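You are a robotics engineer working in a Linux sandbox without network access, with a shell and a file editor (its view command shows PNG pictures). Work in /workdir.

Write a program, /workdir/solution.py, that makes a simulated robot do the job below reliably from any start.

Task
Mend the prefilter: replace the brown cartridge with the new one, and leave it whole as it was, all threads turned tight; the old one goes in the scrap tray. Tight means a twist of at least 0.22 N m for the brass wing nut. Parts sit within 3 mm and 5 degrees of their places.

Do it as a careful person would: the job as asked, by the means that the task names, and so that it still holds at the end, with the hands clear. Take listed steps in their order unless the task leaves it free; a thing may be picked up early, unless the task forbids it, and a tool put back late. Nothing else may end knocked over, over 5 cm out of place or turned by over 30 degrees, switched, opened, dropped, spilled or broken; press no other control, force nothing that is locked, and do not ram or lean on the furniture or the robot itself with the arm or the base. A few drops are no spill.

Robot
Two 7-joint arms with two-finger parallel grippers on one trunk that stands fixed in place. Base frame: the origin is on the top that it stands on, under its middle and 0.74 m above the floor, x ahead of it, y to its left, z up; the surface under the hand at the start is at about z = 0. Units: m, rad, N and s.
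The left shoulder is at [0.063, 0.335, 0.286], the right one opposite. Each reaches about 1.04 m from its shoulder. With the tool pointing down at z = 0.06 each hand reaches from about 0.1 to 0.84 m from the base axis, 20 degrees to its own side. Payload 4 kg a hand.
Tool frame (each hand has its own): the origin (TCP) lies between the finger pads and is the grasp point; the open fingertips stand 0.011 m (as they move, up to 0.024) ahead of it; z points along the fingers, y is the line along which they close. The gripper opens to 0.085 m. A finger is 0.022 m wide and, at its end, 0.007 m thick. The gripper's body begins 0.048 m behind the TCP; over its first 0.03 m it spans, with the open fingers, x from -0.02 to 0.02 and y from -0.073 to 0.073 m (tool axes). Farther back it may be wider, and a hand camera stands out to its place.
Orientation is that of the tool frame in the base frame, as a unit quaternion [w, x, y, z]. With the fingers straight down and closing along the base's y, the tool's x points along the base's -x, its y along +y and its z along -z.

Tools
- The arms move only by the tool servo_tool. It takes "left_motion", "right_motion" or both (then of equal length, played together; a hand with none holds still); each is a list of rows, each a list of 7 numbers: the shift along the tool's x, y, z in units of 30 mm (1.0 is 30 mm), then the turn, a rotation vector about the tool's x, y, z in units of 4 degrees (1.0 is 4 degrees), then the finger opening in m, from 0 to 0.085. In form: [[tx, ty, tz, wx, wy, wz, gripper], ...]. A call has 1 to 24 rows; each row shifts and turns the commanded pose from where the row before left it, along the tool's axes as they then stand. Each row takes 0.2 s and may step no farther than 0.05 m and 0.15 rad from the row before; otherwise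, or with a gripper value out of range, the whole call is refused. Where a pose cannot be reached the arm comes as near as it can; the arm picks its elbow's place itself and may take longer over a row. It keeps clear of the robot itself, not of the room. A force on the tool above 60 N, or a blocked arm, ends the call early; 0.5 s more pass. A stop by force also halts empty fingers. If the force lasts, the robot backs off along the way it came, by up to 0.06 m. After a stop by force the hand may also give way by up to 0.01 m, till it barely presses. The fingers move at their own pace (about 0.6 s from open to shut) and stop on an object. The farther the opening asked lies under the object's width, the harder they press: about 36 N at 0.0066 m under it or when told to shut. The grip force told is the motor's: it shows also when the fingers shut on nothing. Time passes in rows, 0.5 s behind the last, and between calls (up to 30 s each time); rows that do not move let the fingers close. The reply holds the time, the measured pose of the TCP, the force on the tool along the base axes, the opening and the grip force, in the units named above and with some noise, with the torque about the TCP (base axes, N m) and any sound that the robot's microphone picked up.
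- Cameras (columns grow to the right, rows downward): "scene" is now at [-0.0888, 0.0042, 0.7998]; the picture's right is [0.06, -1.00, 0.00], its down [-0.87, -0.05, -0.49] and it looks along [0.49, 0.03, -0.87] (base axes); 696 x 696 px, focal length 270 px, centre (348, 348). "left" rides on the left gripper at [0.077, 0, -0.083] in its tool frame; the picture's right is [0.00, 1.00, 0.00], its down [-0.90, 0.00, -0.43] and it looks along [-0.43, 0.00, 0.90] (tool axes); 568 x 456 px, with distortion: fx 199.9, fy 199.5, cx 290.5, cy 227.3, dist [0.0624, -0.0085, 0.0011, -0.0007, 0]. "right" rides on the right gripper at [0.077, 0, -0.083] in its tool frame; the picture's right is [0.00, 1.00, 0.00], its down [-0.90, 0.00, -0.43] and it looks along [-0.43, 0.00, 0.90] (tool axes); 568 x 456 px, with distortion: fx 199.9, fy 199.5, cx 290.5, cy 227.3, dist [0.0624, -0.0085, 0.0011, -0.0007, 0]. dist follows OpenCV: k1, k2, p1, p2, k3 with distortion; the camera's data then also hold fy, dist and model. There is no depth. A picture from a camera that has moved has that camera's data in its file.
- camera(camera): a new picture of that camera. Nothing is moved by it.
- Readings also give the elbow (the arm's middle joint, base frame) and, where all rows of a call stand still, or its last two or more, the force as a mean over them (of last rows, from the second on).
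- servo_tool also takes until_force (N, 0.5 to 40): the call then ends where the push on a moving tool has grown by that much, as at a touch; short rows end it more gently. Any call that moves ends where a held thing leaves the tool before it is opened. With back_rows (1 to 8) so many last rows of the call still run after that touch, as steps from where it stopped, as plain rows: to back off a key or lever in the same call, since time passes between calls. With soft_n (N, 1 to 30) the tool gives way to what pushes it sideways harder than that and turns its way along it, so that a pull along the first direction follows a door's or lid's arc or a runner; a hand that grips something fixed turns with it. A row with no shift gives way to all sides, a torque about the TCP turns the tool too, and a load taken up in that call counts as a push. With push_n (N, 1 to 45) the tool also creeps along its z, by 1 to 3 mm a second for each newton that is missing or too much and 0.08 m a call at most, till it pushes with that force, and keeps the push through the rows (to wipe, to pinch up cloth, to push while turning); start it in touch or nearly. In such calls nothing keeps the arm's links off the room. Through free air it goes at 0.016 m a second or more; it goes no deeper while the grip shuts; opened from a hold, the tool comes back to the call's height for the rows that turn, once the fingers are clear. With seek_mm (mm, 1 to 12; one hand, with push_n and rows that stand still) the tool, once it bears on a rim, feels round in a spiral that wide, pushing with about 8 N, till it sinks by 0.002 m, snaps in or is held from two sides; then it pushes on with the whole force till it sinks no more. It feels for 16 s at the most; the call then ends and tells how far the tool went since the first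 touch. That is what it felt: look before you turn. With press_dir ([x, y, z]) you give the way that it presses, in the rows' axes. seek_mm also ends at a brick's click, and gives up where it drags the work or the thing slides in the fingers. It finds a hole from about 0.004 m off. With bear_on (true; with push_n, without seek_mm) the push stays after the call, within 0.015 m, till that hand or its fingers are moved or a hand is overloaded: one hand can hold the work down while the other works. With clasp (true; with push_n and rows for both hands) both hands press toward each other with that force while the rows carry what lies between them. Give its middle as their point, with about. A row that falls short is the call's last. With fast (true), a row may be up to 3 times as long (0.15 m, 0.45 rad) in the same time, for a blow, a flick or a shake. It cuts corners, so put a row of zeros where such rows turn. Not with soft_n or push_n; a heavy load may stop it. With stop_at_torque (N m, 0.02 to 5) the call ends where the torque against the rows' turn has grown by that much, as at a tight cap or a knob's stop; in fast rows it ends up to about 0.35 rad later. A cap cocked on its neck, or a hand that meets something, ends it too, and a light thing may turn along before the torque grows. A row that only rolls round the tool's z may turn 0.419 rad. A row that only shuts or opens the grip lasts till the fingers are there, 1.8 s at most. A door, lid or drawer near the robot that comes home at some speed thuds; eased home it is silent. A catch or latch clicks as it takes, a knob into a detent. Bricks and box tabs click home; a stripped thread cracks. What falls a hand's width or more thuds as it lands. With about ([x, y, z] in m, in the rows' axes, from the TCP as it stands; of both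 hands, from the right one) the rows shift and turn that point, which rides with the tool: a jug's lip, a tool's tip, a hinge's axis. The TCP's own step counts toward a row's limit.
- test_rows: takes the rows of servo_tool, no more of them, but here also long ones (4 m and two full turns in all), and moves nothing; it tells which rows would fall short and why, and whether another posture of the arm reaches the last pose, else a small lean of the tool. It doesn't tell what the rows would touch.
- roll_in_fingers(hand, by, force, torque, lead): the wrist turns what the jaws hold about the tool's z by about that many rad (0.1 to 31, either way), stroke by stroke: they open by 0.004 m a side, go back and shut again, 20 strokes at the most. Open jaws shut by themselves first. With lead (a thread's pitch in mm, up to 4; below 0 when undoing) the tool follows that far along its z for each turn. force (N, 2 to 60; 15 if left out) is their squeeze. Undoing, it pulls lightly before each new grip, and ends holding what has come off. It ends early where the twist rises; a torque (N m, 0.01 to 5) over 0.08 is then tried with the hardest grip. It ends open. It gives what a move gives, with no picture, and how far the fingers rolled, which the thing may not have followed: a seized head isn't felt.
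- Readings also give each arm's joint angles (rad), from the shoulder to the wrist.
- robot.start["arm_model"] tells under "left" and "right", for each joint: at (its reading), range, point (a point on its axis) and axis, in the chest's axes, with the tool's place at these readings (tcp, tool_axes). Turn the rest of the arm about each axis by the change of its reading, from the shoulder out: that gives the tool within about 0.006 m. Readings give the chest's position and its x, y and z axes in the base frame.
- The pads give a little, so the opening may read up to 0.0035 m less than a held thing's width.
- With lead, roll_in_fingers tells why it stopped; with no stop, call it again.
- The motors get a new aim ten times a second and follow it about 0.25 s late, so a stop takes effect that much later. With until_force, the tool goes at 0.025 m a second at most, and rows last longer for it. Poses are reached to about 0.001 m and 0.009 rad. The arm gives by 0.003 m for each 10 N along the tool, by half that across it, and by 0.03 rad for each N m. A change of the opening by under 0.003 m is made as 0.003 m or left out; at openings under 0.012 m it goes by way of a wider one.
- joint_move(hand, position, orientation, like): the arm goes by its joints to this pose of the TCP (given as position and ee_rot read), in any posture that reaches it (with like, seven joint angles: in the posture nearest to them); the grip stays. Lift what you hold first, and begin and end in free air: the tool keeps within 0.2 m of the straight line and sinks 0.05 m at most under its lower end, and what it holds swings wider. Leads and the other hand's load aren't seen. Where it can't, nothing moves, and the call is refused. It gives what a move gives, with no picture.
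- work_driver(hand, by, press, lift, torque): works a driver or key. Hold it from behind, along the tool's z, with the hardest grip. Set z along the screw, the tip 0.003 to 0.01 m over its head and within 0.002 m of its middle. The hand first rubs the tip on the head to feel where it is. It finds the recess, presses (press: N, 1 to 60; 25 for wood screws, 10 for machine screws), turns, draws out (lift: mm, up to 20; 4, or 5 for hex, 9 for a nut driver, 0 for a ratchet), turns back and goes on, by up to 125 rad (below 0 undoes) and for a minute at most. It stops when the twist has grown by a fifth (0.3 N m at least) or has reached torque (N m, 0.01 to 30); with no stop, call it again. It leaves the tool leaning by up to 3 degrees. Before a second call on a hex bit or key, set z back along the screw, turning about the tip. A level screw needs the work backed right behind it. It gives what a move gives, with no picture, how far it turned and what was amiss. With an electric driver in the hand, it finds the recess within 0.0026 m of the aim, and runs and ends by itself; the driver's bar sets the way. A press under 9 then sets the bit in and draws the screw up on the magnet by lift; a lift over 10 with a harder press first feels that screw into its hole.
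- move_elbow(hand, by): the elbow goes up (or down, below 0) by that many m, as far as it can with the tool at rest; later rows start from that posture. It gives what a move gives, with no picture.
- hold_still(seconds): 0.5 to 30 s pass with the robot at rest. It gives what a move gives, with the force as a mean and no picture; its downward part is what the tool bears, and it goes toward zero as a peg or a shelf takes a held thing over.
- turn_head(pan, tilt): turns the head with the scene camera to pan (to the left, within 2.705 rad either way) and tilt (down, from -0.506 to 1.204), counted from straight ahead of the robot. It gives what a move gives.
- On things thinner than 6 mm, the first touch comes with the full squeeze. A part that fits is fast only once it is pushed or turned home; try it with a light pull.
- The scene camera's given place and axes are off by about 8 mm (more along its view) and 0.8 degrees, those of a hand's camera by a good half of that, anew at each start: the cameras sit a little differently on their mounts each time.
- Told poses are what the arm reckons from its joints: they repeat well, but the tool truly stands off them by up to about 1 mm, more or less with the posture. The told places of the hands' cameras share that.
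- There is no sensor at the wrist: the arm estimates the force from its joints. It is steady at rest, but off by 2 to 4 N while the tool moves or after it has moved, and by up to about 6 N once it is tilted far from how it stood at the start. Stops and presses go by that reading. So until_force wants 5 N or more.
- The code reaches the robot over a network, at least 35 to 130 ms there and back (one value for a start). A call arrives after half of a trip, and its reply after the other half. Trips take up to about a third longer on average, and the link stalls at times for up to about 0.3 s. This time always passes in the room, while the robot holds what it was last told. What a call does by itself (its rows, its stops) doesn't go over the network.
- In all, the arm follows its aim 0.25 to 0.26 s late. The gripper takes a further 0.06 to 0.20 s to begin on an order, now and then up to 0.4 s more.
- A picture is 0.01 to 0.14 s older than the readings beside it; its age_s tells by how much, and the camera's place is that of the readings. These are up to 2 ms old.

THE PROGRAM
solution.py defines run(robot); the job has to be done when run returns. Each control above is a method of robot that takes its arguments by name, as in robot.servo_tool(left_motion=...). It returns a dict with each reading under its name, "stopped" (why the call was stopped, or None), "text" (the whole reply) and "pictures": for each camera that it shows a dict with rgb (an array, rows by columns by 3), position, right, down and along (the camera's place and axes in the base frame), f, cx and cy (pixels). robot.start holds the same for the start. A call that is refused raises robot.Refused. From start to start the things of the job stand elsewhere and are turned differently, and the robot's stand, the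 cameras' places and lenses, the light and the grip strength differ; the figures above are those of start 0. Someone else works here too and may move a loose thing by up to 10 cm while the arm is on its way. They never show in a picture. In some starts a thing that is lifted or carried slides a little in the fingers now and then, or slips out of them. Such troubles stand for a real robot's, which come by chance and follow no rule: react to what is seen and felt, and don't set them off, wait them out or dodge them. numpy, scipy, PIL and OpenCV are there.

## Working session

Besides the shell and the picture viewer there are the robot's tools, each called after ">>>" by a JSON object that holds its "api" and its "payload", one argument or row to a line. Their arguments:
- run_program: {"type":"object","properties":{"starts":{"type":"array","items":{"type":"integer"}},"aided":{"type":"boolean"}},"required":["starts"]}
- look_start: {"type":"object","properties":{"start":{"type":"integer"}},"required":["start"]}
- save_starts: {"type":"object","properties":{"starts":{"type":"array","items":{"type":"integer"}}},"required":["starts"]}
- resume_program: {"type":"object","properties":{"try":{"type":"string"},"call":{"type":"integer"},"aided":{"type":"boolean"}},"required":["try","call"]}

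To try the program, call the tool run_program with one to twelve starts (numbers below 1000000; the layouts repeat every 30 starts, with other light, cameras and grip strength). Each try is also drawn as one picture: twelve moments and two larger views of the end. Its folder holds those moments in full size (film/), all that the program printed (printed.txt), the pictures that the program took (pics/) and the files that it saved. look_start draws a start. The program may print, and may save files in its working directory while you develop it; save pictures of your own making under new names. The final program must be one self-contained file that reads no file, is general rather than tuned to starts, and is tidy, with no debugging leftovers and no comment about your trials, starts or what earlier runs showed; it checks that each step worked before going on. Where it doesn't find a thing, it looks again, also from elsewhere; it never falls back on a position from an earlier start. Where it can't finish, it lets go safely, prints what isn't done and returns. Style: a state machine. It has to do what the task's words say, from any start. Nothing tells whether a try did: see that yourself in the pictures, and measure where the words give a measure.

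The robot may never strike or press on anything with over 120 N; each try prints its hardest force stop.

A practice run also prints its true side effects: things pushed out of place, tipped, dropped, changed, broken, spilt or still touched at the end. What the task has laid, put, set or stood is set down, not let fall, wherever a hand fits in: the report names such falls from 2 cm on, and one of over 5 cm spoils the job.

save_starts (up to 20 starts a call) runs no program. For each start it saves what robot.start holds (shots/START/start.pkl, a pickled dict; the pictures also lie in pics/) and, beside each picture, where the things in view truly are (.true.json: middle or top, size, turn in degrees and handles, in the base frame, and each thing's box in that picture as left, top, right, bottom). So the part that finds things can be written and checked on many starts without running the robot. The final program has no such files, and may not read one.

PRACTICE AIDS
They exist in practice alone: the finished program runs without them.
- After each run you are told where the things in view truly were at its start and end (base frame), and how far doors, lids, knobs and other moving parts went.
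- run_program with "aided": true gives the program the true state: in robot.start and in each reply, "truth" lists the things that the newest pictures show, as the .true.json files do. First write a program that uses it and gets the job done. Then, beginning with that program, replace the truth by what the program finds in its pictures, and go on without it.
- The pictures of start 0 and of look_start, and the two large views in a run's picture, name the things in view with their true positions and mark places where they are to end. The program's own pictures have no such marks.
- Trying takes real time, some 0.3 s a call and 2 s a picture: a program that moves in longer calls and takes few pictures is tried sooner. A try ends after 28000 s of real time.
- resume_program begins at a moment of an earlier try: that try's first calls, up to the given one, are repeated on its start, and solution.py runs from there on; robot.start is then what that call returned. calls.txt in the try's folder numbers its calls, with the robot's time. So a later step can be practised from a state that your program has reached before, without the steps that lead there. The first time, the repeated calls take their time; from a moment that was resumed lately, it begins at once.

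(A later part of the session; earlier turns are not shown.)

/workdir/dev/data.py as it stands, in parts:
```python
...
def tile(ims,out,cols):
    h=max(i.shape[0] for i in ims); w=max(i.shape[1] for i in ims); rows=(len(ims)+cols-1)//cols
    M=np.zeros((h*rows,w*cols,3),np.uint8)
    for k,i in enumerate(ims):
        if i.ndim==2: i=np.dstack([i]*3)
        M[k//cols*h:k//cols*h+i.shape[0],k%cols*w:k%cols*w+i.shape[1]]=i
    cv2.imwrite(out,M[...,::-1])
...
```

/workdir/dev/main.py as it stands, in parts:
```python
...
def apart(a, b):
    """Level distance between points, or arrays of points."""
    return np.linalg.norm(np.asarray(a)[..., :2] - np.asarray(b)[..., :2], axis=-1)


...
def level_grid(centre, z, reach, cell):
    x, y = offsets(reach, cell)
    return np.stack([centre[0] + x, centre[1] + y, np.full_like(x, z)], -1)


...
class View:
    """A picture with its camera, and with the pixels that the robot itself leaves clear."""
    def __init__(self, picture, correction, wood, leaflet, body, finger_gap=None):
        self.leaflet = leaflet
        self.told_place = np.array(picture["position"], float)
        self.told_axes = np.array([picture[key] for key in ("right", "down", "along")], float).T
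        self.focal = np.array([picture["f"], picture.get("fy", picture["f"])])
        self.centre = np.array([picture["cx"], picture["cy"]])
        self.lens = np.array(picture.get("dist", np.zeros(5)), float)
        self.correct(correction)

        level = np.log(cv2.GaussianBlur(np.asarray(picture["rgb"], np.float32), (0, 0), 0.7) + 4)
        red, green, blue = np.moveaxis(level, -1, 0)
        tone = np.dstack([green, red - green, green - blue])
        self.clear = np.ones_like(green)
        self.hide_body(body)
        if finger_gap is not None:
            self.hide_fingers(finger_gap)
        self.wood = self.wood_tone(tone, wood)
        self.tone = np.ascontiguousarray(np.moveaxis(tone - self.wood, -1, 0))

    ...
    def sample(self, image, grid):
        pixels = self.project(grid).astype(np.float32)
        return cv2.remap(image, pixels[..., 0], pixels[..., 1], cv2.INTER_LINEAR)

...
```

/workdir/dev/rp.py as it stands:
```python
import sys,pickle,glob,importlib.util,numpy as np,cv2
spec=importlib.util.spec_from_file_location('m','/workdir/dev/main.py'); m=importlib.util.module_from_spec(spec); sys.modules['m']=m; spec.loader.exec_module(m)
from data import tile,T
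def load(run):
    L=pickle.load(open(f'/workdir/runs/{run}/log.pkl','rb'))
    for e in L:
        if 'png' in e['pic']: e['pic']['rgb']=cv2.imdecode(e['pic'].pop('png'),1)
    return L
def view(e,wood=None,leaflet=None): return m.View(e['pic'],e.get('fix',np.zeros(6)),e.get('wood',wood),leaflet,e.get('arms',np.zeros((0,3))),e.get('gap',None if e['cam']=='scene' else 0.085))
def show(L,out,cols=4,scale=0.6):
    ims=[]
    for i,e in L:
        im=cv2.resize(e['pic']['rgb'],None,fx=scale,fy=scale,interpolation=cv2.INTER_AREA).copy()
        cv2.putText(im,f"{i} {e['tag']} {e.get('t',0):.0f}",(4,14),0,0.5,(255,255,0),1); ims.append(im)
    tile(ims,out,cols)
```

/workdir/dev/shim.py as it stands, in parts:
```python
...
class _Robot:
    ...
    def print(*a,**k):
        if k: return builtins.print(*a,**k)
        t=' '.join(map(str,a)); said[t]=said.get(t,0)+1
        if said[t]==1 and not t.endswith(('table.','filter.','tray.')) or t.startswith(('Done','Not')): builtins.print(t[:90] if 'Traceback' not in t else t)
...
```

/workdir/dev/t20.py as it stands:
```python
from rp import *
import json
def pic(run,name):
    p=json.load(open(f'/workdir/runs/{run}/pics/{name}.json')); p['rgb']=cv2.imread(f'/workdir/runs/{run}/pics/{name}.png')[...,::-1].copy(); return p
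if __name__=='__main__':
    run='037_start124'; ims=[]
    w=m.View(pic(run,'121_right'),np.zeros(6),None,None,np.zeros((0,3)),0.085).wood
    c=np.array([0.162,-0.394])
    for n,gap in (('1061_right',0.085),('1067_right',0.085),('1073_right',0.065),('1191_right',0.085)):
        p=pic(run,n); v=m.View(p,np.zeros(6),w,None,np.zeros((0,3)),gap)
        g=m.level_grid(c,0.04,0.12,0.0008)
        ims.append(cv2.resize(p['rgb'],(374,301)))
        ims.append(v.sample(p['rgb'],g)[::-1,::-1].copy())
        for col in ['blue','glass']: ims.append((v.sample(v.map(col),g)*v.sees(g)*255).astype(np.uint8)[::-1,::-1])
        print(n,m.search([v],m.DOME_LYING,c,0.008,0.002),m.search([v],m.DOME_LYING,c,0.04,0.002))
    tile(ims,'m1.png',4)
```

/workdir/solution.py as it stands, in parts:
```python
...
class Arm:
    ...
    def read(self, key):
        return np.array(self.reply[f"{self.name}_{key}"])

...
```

>>> {"api": "run_program", "payload": {
  "starts": [310,311,312,313,314,315,316,317,318,319]
}}

```text
start 310: the program ran to its end; ended at 634 s after 257 calls; force stops 0; side effects: none; picture: runs/040_start310/film.png
truly, at the start (base frame, m): cartridge middle [0.382, -0.225, 0.055], turned 154.0 degrees; clear filter dome middle [0.36, 0.0, 0.119], turned -90.0 degrees; brass wing nut middle [0.36, 0.0, 0.204], turned -90.0 degrees; brown cartridge middle [0.36, 0.0, 0.108], turned -90.0 degrees; scrap top [0.34, 0.29, 0.004], turned -90.0 degrees; scrap tray middle [0.34, 0.29, 0.015], turned -90.0 degrees; leaflet middle [0.612, -0.002, 0.133], turned -109.0 degrees; food tin middle [0.12, 0.02, 0.053], turned -97.0 degrees
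truly, at the end (base frame, m): cartridge middle [0.36, 0.0, 0.108], turned -176.0 degrees; clear filter dome middle [0.36, 0.0, 0.119], turned 127.0 degrees; brass wing nut middle [0.36, 0.0, 0.204], turned 81.0 degrees; brown cartridge middle [0.347, 0.296, 0.059], turned -60.0 degrees; scrap top [0.34, 0.29, 0.004], turned -90.0 degrees; scrap tray middle [0.34, 0.29, 0.015], turned -90.0 degrees
The new cartridge is on the table.
The wing nut is on the table.
The dome is on the table.
The brown cartridge is in the scrap tray.
The new cartridge is on the filter.
The dome is on the filter.
The nut took a twist of 1.12 N m.
The wing nut is on the filter.
The brown cartridge is in the scrap tray.
Done: the new cartridge is in, the nut is tight, the old cartridge is in the tray.

start 311: the program ran to its end; ended at 1130 s after 473 calls; force stops 0; side effects: none; picture: runs/040_start311/film.png
truly, at the start (base frame, m): cartridge middle [0.379, -0.148, 0.055], turned 88.0 degrees; clear filter dome middle [0.255, -0.028, 0.119], turned -45.0 degrees; brass wing nut middle [0.255, -0.028, 0.204], turned -45.0 degrees; brown cartridge middle [0.255, -0.028, 0.108], turned -45.0 degrees; scrap top [0.035, 0.163, 0.004], turned -45.0 degrees; leaflet middle [0.368, 0.267, 0.133], turned -49.0 degrees
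truly, at the end (base frame, m): cartridge middle [0.255, -0.028, 0.108], turned 118.0 degrees; clear filter dome middle [0.255, -0.029, 0.119], turned 63.0 degrees; brass wing nut middle [0.255, -0.028, 0.204], turned 128.0 degrees; brown cartridge middle [0.064, 0.146, 0.059], turned -65.0 degrees; scrap top [0.035, 0.163, 0.004], turned -45.0 degrees; leaflet middle [0.368, 0.267, 0.133], turned -49.0 degrees
The new cartridge is on the table.
The wing nut is on the table.
The dome is on the table.
The brown cartridge is in the scrap tray.
The new cartridge is on the filter.
pick: the dome is not where it was
mount: the part slipped out of the fingers
park: the part slipped out of the fingers
park: the part slipped out of the fingers
park: the part slipped out of the fingers
The dome is on the filter.
The nut took a twist of 1.06 N m.
The wing nut is on the filter.
The brown cartridge is in the scrap tray.
Done: the new cartridge is in, the nut is tight, the old cartridge is in the tray.

start 312: the program ran to its end; ended at 603 s after 244 calls; force stops 0; side effects: none; picture: runs/040_start312/film.png
truly, at the start (base frame, m): cartridge middle [0.455, -0.226, 0.055], turned -55.0 degrees; clear filter dome middle [0.36, -0.1, 0.119], turned -90.0 degrees; brass wing nut middle [0.36, -0.1, 0.204], turned -90.0 degrees; brown cartridge middle [0.36, -0.1, 0.108], turned -90.0 degrees; scrap top [0.34, 0.19, 0.004], turned -90.0 degrees; scrap tray middle [0.34, 0.19, 0.015], turned -90.0 degrees; food tin middle [0.12, -0.08, 0.053], turned -97.0 degrees
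truly, at the end (base frame, m): cartridge middle [0.36, -0.1, 0.108], turned -40.0 degrees; clear filter dome middle [0.36, -0.1, 0.119], turned -135.0 degrees; brass wing nut middle [0.36, -0.1, 0.204], turned 83.0 degrees; brown cartridge middle [0.341, 0.199, 0.059], turned -60.0 degrees; scrap top [0.34, 0.19, 0.004], turned -90.0 degrees
The new cartridge is on the table.
The wing nut is on the table.
The dome is on the table.
The brown cartridge is in the scrap tray.
The new cartridge is on the filter.
The dome is on the filter.
The nut took a twist of 0.94 N m.
The wing nut is on the filter.
The brown cartridge is in the scrap tray.
Done: the new cartridge is in, the nut is tight, the old cartridge is in the tray.

start 313: the program ran to its end; ended at 842 s after 344 calls; force stops 0; side effects: none; picture: runs/040_start313/film.png
truly, at the start (base frame, m): cartridge middle [0.175, -0.154, 0.055], turned -31.0 degrees; clear filter dome middle [0.31, -0.15, 0.119], turned -90.0 degrees; brass wing nut middle [0.31, -0.15, 0.204], turned -90.0 degrees; brown cartridge middle [0.31, -0.15, 0.108], turned -90.0 degrees; scrap top [0.29, 0.14, 0.004], turned -90.0 degrees; leaflet middle [0.604, -0.14, 0.133], turned -97.0 degrees; scrap tray middle [0.29, 0.14, 0.015], turned -90.0 degrees
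truly, at the end (base frame, m): cartridge middle [0.31, -0.15, 0.108], turned -92.0 degrees; clear filter dome middle [0.31, -0.15, 0.119], turned -106.0 degrees; brass wing nut middle [0.31, -0.15, 0.204], turned 39.0 degrees; brown cartridge middle [0.29, 0.14, 0.059], turned -55.0 degrees; scrap top [0.29, 0.14, 0.004], turned -90.0 degrees
The new cartridge is on the table.
The wing nut is on the table.
The dome is on the table.
The brown cartridge is in the scrap tray.
The new cartridge is on the filter.
The dome is on the filter.
mount: the part slipped out of the fingers
The nut took a twist of 1.07 N m.
The wing nut is on the filter.
The brown cartridge is in the scrap tray.
Done: the new cartridge is in, the nut is tight, the old cartridge is in the tray.

start 314: the program ran to its end; ended at 598 s after 238 calls; force stops 0; side effects: none; picture: runs/040_start314/film.png
truly, at the start (base frame, m): cartridge middle [0.401, -0.104, 0.055], turned -138.0 degrees; clear filter dome middle [0.255, -0.028, 0.119], turned -45.0 degrees; brass wing nut middle [0.255, -0.028, 0.204], turned -45.0 degrees; brown cartridge middle [0.255, -0.028, 0.108], turned -45.0 degrees; scrap top [0.035, 0.163, 0.004], turned -45.0 degrees; leaflet middle [0.373, 0.223, 0.133], turned -63.0 degrees
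truly, at the end (base frame, m): cartridge middle [0.255, -0.028, 0.108], turned -107.0 degrees; clear filter dome middle [0.255, -0.029, 0.119], turned -44.0 degrees; brass wing nut middle [0.255, -0.028, 0.204], turned 97.0 degrees; brown cartridge middle [0.039, 0.161, 0.059], turned -90.0 degrees; scrap top [0.035, 0.163, 0.004], turned -45.0 degrees; leaflet middle [0.373, 0.223, 0.133], turned -63.0 degrees
The new cartridge is on the table.
The wing nut is on the table.
The dome is on the table.
The brown cartridge is in the scrap tray.
The new cartridge is on the filter.
The dome is on the filter.
The nut took a twist of 1.24 N m.
The wing nut is on the filter.
The brown cartridge is in the scrap tray.
Done: the new cartridge is in, the nut is tight, the old cartridge is in the tray.

start 315: the program ran to its end; ended at 611 s after 246 calls; force stops 0; side effects: none; picture: runs/040_start315/film.png
truly, at the start (base frame, m): cartridge middle [0.437, -0.369, 0.055], turned 80.0 degrees; clear filter dome middle [0.36, 0.0, 0.119], turned -90.0 degrees; brass wing nut middle [0.36, 0.0, 0.204], turned -90.0 degrees; brown cartridge middle [0.36, 0.0, 0.108], turned -90.0 degrees; scrap top [0.34, 0.29, 0.004], turned -90.0 degrees
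truly, at the end (base frame, m): cartridge middle [0.36, -0.001, 0.108], turned 140.0 degrees; clear filter dome middle [0.36, -0.001, 0.119], turned -106.0 degrees; brass wing nut middle [0.36, 0.0, 0.204], turned 36.0 degrees; brown cartridge middle [0.34, 0.285, 0.059], turned -60.0 degrees; scrap tray middle [0.34, 0.29, 0.015], turned -90.0 degrees
The new cartridge is on the table.
The wing nut is on the table.
The dome is on the table.
The brown cartridge is in the scrap tray.
The new cartridge is on the filter.
The dome is on the filter.
The nut took a twist of 1.19 N m.
The wing nut is on the filter.
The brown cartridge is in the scrap tray.
Done: the new cartridge is in, the nut is tight, the old cartridge is in the tray.

start 316: the program ran to its end; ended at 717 s after 274 calls; force stops 0; side effects: none; picture: runs/040_start316/film.png
truly, at the start (base frame, m): cartridge middle [0.066, -0.196, 0.055], turned 103.0 degrees; clear filter dome middle [0.21, -0.15, 0.119], turned -90.0 degrees; brass wing nut middle [0.21, -0.15, 0.204], turned -90.0 degrees; brown cartridge middle [0.21, -0.15, 0.108], turned -90.0 degrees; scrap top [0.19, 0.14, 0.004], turned -90.0 degrees; leaflet middle [0.519, -0.132, 0.133], turned -81.0 degrees
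truly, at the end (base frame, m): cartridge middle [0.21, -0.15, 0.108], turned 117.0 degrees; clear filter dome middle [0.21, -0.149, 0.119], turned -91.0 degrees; brass wing nut middle [0.21, -0.15, 0.204], turned 64.0 degrees; brown cartridge middle [0.215, 0.15, 0.059], turned -61.0 degrees; scrap top [0.19, 0.14, 0.004], turned -90.0 degrees
The new cartridge is on the table.
The wing nut is on the table.
The dome is on the table.
The brown cartridge is in the scrap tray.
The new cartridge is on the filter.
The dome is on the filter.
The nut took a twist of 1.14 N m.
The wing nut is on the filter.
The brown cartridge is in the scrap tray.
Done: the new cartridge is in, the nut is tight, the old cartridge is in the tray.

start 317: the program ran to its end; ended at 635 s after 245 calls; force stops 0; side effects: none; picture: runs/040_start317/film.png
truly, at the start (base frame, m): cartridge middle [0.392, -0.11, 0.055], turned -59.0 degrees; clear filter dome middle [0.219, 0.007, 0.119], turned -45.0 degrees; brass wing nut middle [0.219, 0.007, 0.204], turned -45.0 degrees; brown cartridge middle [0.219, 0.007, 0.108], turned -45.0 degrees; scrap top [0.0, 0.198, 0.004], turned -45.0 degrees; leaflet middle [0.416, 0.263, 0.133], turned -41.0 degrees
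truly, at the end (base frame, m): cartridge middle [0.22, 0.007, 0.108], turned -29.0 degrees; clear filter dome middle [0.22, 0.007, 0.119], turned -30.0 degrees; brass wing nut middle [0.219, 0.007, 0.204], turned 127.0 degrees; brown cartridge middle [-0.022, 0.172, 0.059], turned 150.0 degrees; scrap top [0.0, 0.198, 0.004], turned -45.0 degrees; leaflet middle [0.416, 0.263, 0.133], turned -41.0 degrees
The new cartridge is on the table.
The wing nut is on the table.
The dome is on the table.
The brown cartridge is in the scrap tray.
The new cartridge is on the filter.
The dome is on the filter.
The nut took a twist of 1.12 N m.
The wing nut is on the filter.
The brown cartridge is in the scrap tray.
Done: the new cartridge is in, the nut is tight, the old cartridge is in the tray.

start 318: the program ran to its end; ended at 686 s after 298 calls; force stops 0; side effects: none; picture: runs/040_start318/film.png
truly, at the start (base frame, m): cartridge middle [0.456, -0.231, 0.055], turned -19.0 degrees; clear filter dome middle [0.36, -0.1, 0.119], turned -90.0 degrees; brass wing nut middle [0.36, -0.1, 0.204], turned -90.0 degrees; brown cartridge middle [0.36, -0.1, 0.108], turned -90.0 degrees; scrap top [0.34, 0.19, 0.004], turned -90.0 degrees; scrap tray middle [0.34, 0.19, 0.015], turned -90.0 degrees
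truly, at the end (base frame, m): cartridge middle [0.36, -0.099, 0.108], turned -16.0 degrees; clear filter dome middle [0.36, -0.1, 0.119], turned -78.0 degrees; brass wing nut middle [0.36, -0.1, 0.204], turned -96.0 degrees; brown cartridge middle [0.345, 0.186, 0.059], turned -60.0 degrees; scrap top [0.34, 0.19, 0.004], turned -90.0 degrees
The new cartridge is on the table.
unscrew: the part slipped out of the fingers
unscrew: the fingers closed to 0.000 m, not on the wing nut
unscrew: the nut is not on the rod
The wing nut is on the table.
The dome is on the table.
The brown cartridge is in the scrap tray.
pick: the new cartridge is not where it was
The new cartridge is on the filter.
The dome is on the filter.
The nut took a twist of 0.91 N m.
The wing nut is on the filter.
The brown cartridge is in the scrap tray.
Done: the new cartridge is in, the nut is tight, the old cartridge is in the tray.

start 319: the program ran to its end; ended at 598 s after 239 calls; force stops 0; side effects: none; picture: runs/040_start319/film.png
truly, at the start (base frame, m): cartridge middle [0.389, -0.246, 0.055], turned -61.0 degrees; clear filter dome middle [0.36, -0.1, 0.119], turned -90.0 degrees; brass wing nut middle [0.36, -0.1, 0.204], turned -90.0 degrees; brown cartridge middle [0.36, -0.1, 0.108], turned -90.0 degrees; scrap top [0.34, 0.19, 0.004], turned -90.0 degrees; scrap tray middle [0.34, 0.19, 0.015], turned -90.0 degrees; leaflet middle [0.617, -0.017, 0.133], turned -75.0 degrees; food tin middle [0.12, -0.08, 0.053], turned -97.0 degrees
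truly, at the end (base frame, m): cartridge middle [0.359, -0.099, 0.108], turned -32.0 degrees; clear filter dome middle [0.36, -0.1, 0.119], turned -89.0 degrees; brass wing nut middle [0.36, -0.1, 0.204], turned 82.0 degrees; brown cartridge middle [0.34, 0.185, 0.059], turned -60.0 degrees
The new cartridge is on the table.
The wing nut is on the table.
The dome is on the table.
The brown cartridge is in the scrap tray.
The new cartridge is on the filter.
The dome is on the filter.
The nut took a twist of 1.15 N m.
The wing nut is on the filter.
The brown cartridge is in the scrap tray.
Done: the new cartridge is in, the nut is tight, the old cartridge is in the tray.
```

```bash
cd /workdir; cmp solution.py dev/main.py && echo same; cd dev; cat > t22.py <<'E'
from t20 import *
import os
run='040_start318'
N=sorted((int(f.split('/')[-1].split('_')[0]),f.split('/')[-1][:-4]) for f in glob.glob(f'/workdir/runs/{run}/pics/*right.png'))
ims=[]
for k,n in N:
    p=pic(run,n)
    if 60<k<150 and m.apart(np.array(p['position']),np.array([0.36,-0.1]))<0.1:
        v=m.View(p,np.zeros(6),None,None,np.zeros((0,3)),0.085); g=m.level_grid(np.array([0.36,-0.1]),0.206,0.05,0.0004)
        im=v.sample(p['rgb'],g)[::-1,::-1].copy(); cv2.putText(im,f"{n} z{p['position'][2]:.2f}",(4,14),0,0.5,(255,255,0),1); ims.append(im)
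tile(ims[:8],'m1.png',4)
E
python t22.py
```

```text
same
```

View /workdir/dev/m1.png

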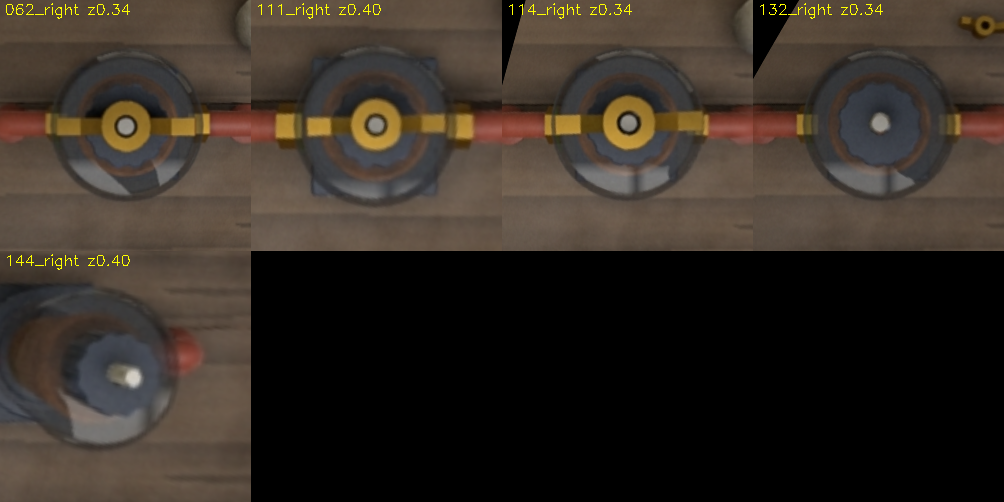

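>>> {"api": "run_program", "payload": {
  "starts": [320,321,322,323,324,325,326,327,328,329]
}}

```text
start 320: the program ran to its end; ended at 640 s after 265 calls; force stops 0; side effects: none; picture: runs/041_start320/film.png
truly, at the start (base frame, m): cartridge middle [0.244, -0.111, 0.055], turned 123.0 degrees; clear filter dome middle [0.219, 0.007, 0.119], turned -45.0 degrees; brass wing nut middle [0.219, 0.007, 0.204], turned -45.0 degrees; brown cartridge middle [0.219, 0.007, 0.108], turned -45.0 degrees; scrap top [0.0, 0.198, 0.004], turned -45.0 degrees; leaflet middle [0.503, 0.128, 0.133], turned -42.0 degrees
truly, at the end (base frame, m): cartridge middle [0.219, 0.008, 0.108], turned 139.0 degrees; clear filter dome middle [0.22, 0.007, 0.119], turned -30.0 degrees; brass wing nut middle [0.219, 0.007, 0.204], turned 112.0 degrees; brown cartridge middle [0.01, 0.154, 0.059], turned -60.0 degrees; scrap top [0.0, 0.198, 0.004], turned -45.0 degrees
The new cartridge is on the table.
The wing nut is on the table.
The dome is on the table.
The brown cartridge is in the scrap tray.
The new cartridge is on the filter.
The dome is on the filter.
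pick: the wing nut is not where it was
The nut took a twist of 1.12 N m.
The wing nut is on the filter.
The brown cartridge is in the scrap tray.
Done: the new cartridge is in, the nut is tight, the old cartridge is in the tray.

start 321: the program ran to its end; ended at 629 s after 262 calls; force stops 0; side effects: none; picture: runs/041_start321/film.png
truly, at the start (base frame, m): cartridge middle [0.268, -0.17, 0.055], turned -53.0 degrees; clear filter dome middle [0.36, -0.1, 0.119], turned -90.0 degrees; brass wing nut middle [0.36, -0.1, 0.204], turned -90.0 degrees; brown cartridge middle [0.36, -0.1, 0.108], turned -90.0 degrees; scrap top [0.34, 0.19, 0.004], turned -90.0 degrees; scrap tray middle [0.34, 0.19, 0.015], turned -90.0 degrees; leaflet middle [0.645, 0.02, 0.133], turned -73.0 degrees; food tin middle [0.12, -0.08, 0.053], turned -97.0 degrees
truly, at the end (base frame, m): cartridge middle [0.361, -0.1, 0.108], turned -53.0 degrees; clear filter dome middle [0.36, -0.101, 0.119], turned -81.0 degrees; brass wing nut middle [0.36, -0.1, 0.204], turned 72.0 degrees; brown cartridge middle [0.34, 0.19, 0.059], turned -59.0 degrees
The new cartridge is on the table.
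The wing nut is on the table.
take_off: the part slipped out of the fingers
The dome is on the table.
The brown cartridge is in the scrap tray.
The new cartridge is on the filter.
The dome is on the filter.
The nut took a twist of 1.09 N m.
The wing nut is on the filter.
The brown cartridge is in the scrap tray.
Done: the new cartridge is in, the nut is tight, the old cartridge is in the tray.

start 322: the program ran to its end; ended at 621 s after 250 calls; force stops 0; side effects: none; picture: runs/041_start322/film.png
truly, at the start (base frame, m): cartridge middle [0.343, -0.251, 0.055], turned -98.0 degrees; clear filter dome middle [0.36, -0.1, 0.119], turned -90.0 degrees; brass wing nut middle [0.36, -0.1, 0.204], turned -90.0 degrees; brown cartridge middle [0.36, -0.1, 0.108], turned -90.0 degrees; scrap top [0.34, 0.19, 0.004], turned -90.0 degrees; leaflet middle [0.658, 0.012, 0.133], turned -104.0 degrees; scrap tray middle [0.34, 0.19, 0.015], turned -90.0 degrees
truly, at the end (base frame, m): cartridge middle [0.36, -0.1, 0.108], turned -84.0 degrees; clear filter dome middle [0.36, -0.1, 0.119], turned -91.0 degrees; brass wing nut middle [0.36, -0.1, 0.204], turned 50.0 degrees; brown cartridge middle [0.34, 0.189, 0.059], turned -60.0 degrees; scrap top [0.34, 0.19, 0.004], turned -90.0 degrees
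The new cartridge is on the table.
The wing nut is on the table.
The dome is on the table.
The brown cartridge is in the scrap tray.
The new cartridge is on the filter.
The dome is on the filter.
The nut took a twist of 1.13 N m.
The wing nut is on the filter.
The brown cartridge is in the scrap tray.
Done: the new cartridge is in, the nut is tight, the old cartridge is in the tray.

start 323: the program ran to its end; ended at 626 s after 246 calls; force stops 0; side effects: none; picture: runs/041_start323/film.png
truly, at the start (base frame, m): cartridge middle [0.386, -0.265, 0.055], turned 74.0 degrees; clear filter dome middle [0.36, 0.0, 0.119], turned -90.0 degrees; brass wing nut middle [0.36, 0.0, 0.204], turned -90.0 degrees; brown cartridge middle [0.36, 0.0, 0.108], turned -90.0 degrees; scrap top [0.34, 0.29, 0.004], turned -90.0 degrees
truly, at the end (base frame, m): cartridge middle [0.361, 0.0, 0.108], turned 105.0 degrees; clear filter dome middle [0.36, 0.001, 0.119], turned 119.0 degrees; brass wing nut middle [0.36, 0.0, 0.204], turned 113.0 degrees; brown cartridge middle [0.344, 0.295, 0.059], turned -61.0 degrees; scrap top [0.34, 0.29, 0.004], turned -90.0 degrees; scrap tray middle [0.34, 0.29, 0.015], turned -90.0 degrees
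The new cartridge is on the table.
The wing nut is on the table.
The dome is on the table.
The brown cartridge is in the scrap tray.
The new cartridge is on the filter.
The dome is on the filter.
The nut took a twist of 0.92 N m.
The wing nut is on the filter.
The brown cartridge is in the scrap tray.
Done: the new cartridge is in, the nut is tight, the old cartridge is in the tray.

start 324: the program ran to its end; ended at 601 s after 239 calls; force stops 0; side effects: none; picture: runs/041_start324/film.png
truly, at the start (base frame, m): cartridge middle [0.339, -0.19, 0.055], turned 101.0 degrees; clear filter dome middle [0.36, 0.0, 0.119], turned -90.0 degrees; brass wing nut middle [0.36, 0.0, 0.204], turned -90.0 degrees; brown cartridge middle [0.36, 0.0, 0.108], turned -90.0 degrees; scrap top [0.34, 0.29, 0.004], turned -90.0 degrees; scrap tray middle [0.34, 0.29, 0.015], turned -90.0 degrees; food tin middle [0.12, 0.02, 0.053], turned -97.0 degrees
truly, at the end (base frame, m): cartridge middle [0.36, 0.0, 0.108], turned 114.0 degrees; clear filter dome middle [0.36, 0.0, 0.119], turned -89.0 degrees; brass wing nut middle [0.36, 0.0, 0.204], turned 92.0 degrees; brown cartridge middle [0.334, 0.29, 0.059], turned -61.0 degrees; scrap tray middle [0.34, 0.29, 0.015], turned -90.0 degrees
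The new cartridge is on the table.
The wing nut is on the table.
The dome is on the table.
The brown cartridge is in the scrap tray.
The new cartridge is on the filter.
The dome is on the filter.
The nut took a twist of 1.18 N m.
The wing nut is on the filter.
The brown cartridge is in the scrap tray.
Done: the new cartridge is in, the nut is tight, the old cartridge is in the tray.

start 325: the program ran to its end; ended at 603 s after 235 calls; force stops 0; side effects: none; picture: runs/041_start325/film.png
truly, at the start (base frame, m): cartridge middle [0.421, -0.202, 0.055], turned -162.0 degrees; clear filter dome middle [0.219, 0.007, 0.119], turned -45.0 degrees; brass wing nut middle [0.219, 0.007, 0.204], turned -45.0 degrees; brown cartridge middle [0.219, 0.007, 0.108], turned -45.0 degrees; scrap top [0.0, 0.198, 0.004], turned -45.0 degrees; leaflet middle [0.475, 0.116, 0.133], turned -63.0 degrees
truly, at the end (base frame, m): cartridge middle [0.219, 0.008, 0.108], turned -117.0 degrees; clear filter dome middle [0.22, 0.007, 0.119], turned -25.0 degrees; brass wing nut middle [0.219, 0.007, 0.204], turned 129.0 degrees; brown cartridge middle [0.019, 0.159, 0.059], turned -90.0 degrees; scrap top [0.0, 0.198, 0.004], turned -45.0 degrees; leaflet middle [0.475, 0.116, 0.133], turned -63.0 degrees
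The new cartridge is on the table.
The wing nut is on the table.
The dome is on the table.
The brown cartridge is in the scrap tray.
The new cartridge is on the filter.
The dome is on the filter.
The nut took a twist of 0.90 N m.
The wing nut is on the filter.
The brown cartridge is in the scrap tray.
Done: the new cartridge is in, the nut is tight, the old cartridge is in the tray.

start 326: the program ran to its end; ended at 778 s after 319 calls; force stops 0; side effects: none; picture: runs/041_start326/film.png
truly, at the start (base frame, m): cartridge middle [0.212, -0.235, 0.055], turned -46.0 degrees; clear filter dome middle [0.36, -0.1, 0.119], turned -90.0 degrees; brass wing nut middle [0.36, -0.1, 0.204], turned -90.0 degrees; brown cartridge middle [0.36, -0.1, 0.108], turned -90.0 degrees; scrap top [0.34, 0.19, 0.004], turned -90.0 degrees; scrap tray middle [0.34, 0.19, 0.015], turned -90.0 degrees
truly, at the end (base frame, m): cartridge middle [0.36, -0.101, 0.108], turned -3.0 degrees; clear filter dome middle [0.36, -0.1, 0.119], turned -95.0 degrees; brass wing nut middle [0.36, -0.1, 0.204], turned 52.0 degrees; brown cartridge middle [0.33, 0.195, 0.059], turned -60.0 degrees; scrap top [0.34, 0.19, 0.004], turned -90.0 degrees
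The new cartridge is on the table.
park: the part slipped out of the fingers
The wing nut is on the table.
The dome is on the table.
The brown cartridge is in the scrap tray.
park: the part slipped out of the fingers
The new cartridge is on the filter.
The dome is on the filter.
The nut took a twist of 1.02 N m.
The wing nut is on the filter.
The brown cartridge is in the scrap tray.
Done: the new cartridge is in, the nut is tight, the old cartridge is in the tray.

start 327: the program ran to its end; ended at 699 s after 269 calls; force stops 0; side effects: none; picture: runs/041_start327/film.png
truly, at the start (base frame, m): cartridge middle [0.249, -0.353, 0.055], turned -179.0 degrees; clear filter dome middle [0.26, -0.15, 0.119], turned -90.0 degrees; brass wing nut middle [0.26, -0.15, 0.204], turned -90.0 degrees; brown cartridge middle [0.26, -0.15, 0.108], turned -90.0 degrees; scrap top [0.24, 0.14, 0.004], turned -90.0 degrees; leaflet middle [0.522, -0.186, 0.133], turned -76.0 degrees
truly, at the end (base frame, m): cartridge middle [0.261, -0.151, 0.108], turned -149.0 degrees; clear filter dome middle [0.261, -0.15, 0.119], turned -89.0 degrees; brass wing nut middle [0.26, -0.15, 0.204], turned 113.0 degrees; brown cartridge middle [0.239, 0.14, 0.059], turned -60.0 degrees; scrap top [0.24, 0.14, 0.004], turned -90.0 degrees
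The new cartridge is on the table.
The wing nut is on the table.
The dome is on the table.
The brown cartridge is in the scrap tray.
The new cartridge is on the filter.
The dome is on the filter.
The nut took a twist of 1.10 N m.
The wing nut is on the filter.
The brown cartridge is in the scrap tray.
Done: the new cartridge is in, the nut is tight, the old cartridge is in the tray.

start 328: the program ran to its end; ended at 708 s after 271 calls; force stops 0; side effects: none; picture: runs/041_start328/film.png
truly, at the start (base frame, m): cartridge middle [0.476, -0.225, 0.055], turned -86.0 degrees; clear filter dome middle [0.36, -0.1, 0.119], turned -90.0 degrees; brass wing nut middle [0.36, -0.1, 0.204], turned -90.0 degrees; brown cartridge middle [0.36, -0.1, 0.108], turned -90.0 degrees; scrap top [0.34, 0.19, 0.004], turned -90.0 degrees; scrap tray middle [0.34, 0.19, 0.015], turned -90.0 degrees; food tin middle [0.12, -0.08, 0.053], turned -97.0 degrees
truly, at the end (base frame, m): cartridge middle [0.36, -0.099, 0.108], turned -56.0 degrees; clear filter dome middle [0.36, -0.101, 0.119], turned -135.0 degrees; brass wing nut middle [0.36, -0.1, 0.204], turned 72.0 degrees; brown cartridge middle [0.346, 0.189, 0.059], turned -60.0 degrees; scrap top [0.34, 0.19, 0.004], turned -90.0 degrees
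The new cartridge is on the table.
The wing nut is on the table.
The dome is on the table.
The brown cartridge is in the scrap tray.
The new cartridge is on the filter.
The dome is on the filter.
pick: the wing nut is not where it was
The nut took a twist of 0.73 N m.
The wing nut is on the filter.
The brown cartridge is in the scrap tray.
Done: the new cartridge is in, the nut is tight, the old cartridge is in the tray.

start 329: the program ran to its end; ended at 612 s after 248 calls; force stops 0; side effects: none; picture: runs/041_start329/film.png
truly, at the start (base frame, m): cartridge middle [0.418, -0.236, 0.055], turned 83.0 degrees; clear filter dome middle [0.36, -0.1, 0.119], turned -90.0 degrees; brass wing nut middle [0.36, -0.1, 0.204], turned -90.0 degrees; brown cartridge middle [0.36, -0.1, 0.108], turned -90.0 degrees; scrap top [0.34, 0.19, 0.004], turned -90.0 degrees; scrap tray middle [0.34, 0.19, 0.015], turned -90.0 degrees; leaflet middle [0.659, -0.176, 0.133], turned -85.0 degrees; food tin middle [0.12, -0.08, 0.053], turned -97.0 degrees
truly, at the end (base frame, m): cartridge middle [0.36, -0.1, 0.108], turned 113.0 degrees; clear filter dome middle [0.361, -0.1, 0.119], turned -134.0 degrees; brass wing nut middle [0.36, -0.1, 0.204], turned 84.0 degrees; brown cartridge middle [0.344, 0.19, 0.059], turned -59.0 degrees; scrap top [0.34, 0.19, 0.004], turned -90.0 degrees
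The new cartridge is on the table.
The wing nut is on the table.
The dome is on the table.
The brown cartridge is in the scrap tray.
The new cartridge is on the filter.
The dome is on the filter.
The nut took a twist of 0.99 N m.
The wing nut is on the filter.
The brown cartridge is in the scrap tray.
Done: the new cartridge is in, the nut is tight, the old cartridge is in the tray.
```

```bash
cd /workdir && cmp solution.py dev/main_v7.py && echo same && python3 -c "import ast;ast.parse(open('solution.py').read());print('parses')" && wc -l solution.py && grep -nE "open\(|truth|pickle|imread|imwrite|np\.load|np\.save|^import|^from" solution.py
```

```text
same
parses
1484 solution.py
10:import math
11:from dataclasses import dataclass, replace
12:from itertools import islice
13:from operator import itemgetter
15:import cv2
16:import numpy as np
17:from scipy import optimize
18:from scipy.spatial import cKDTree
19:from scipy.spatial.transform import Rotation
```

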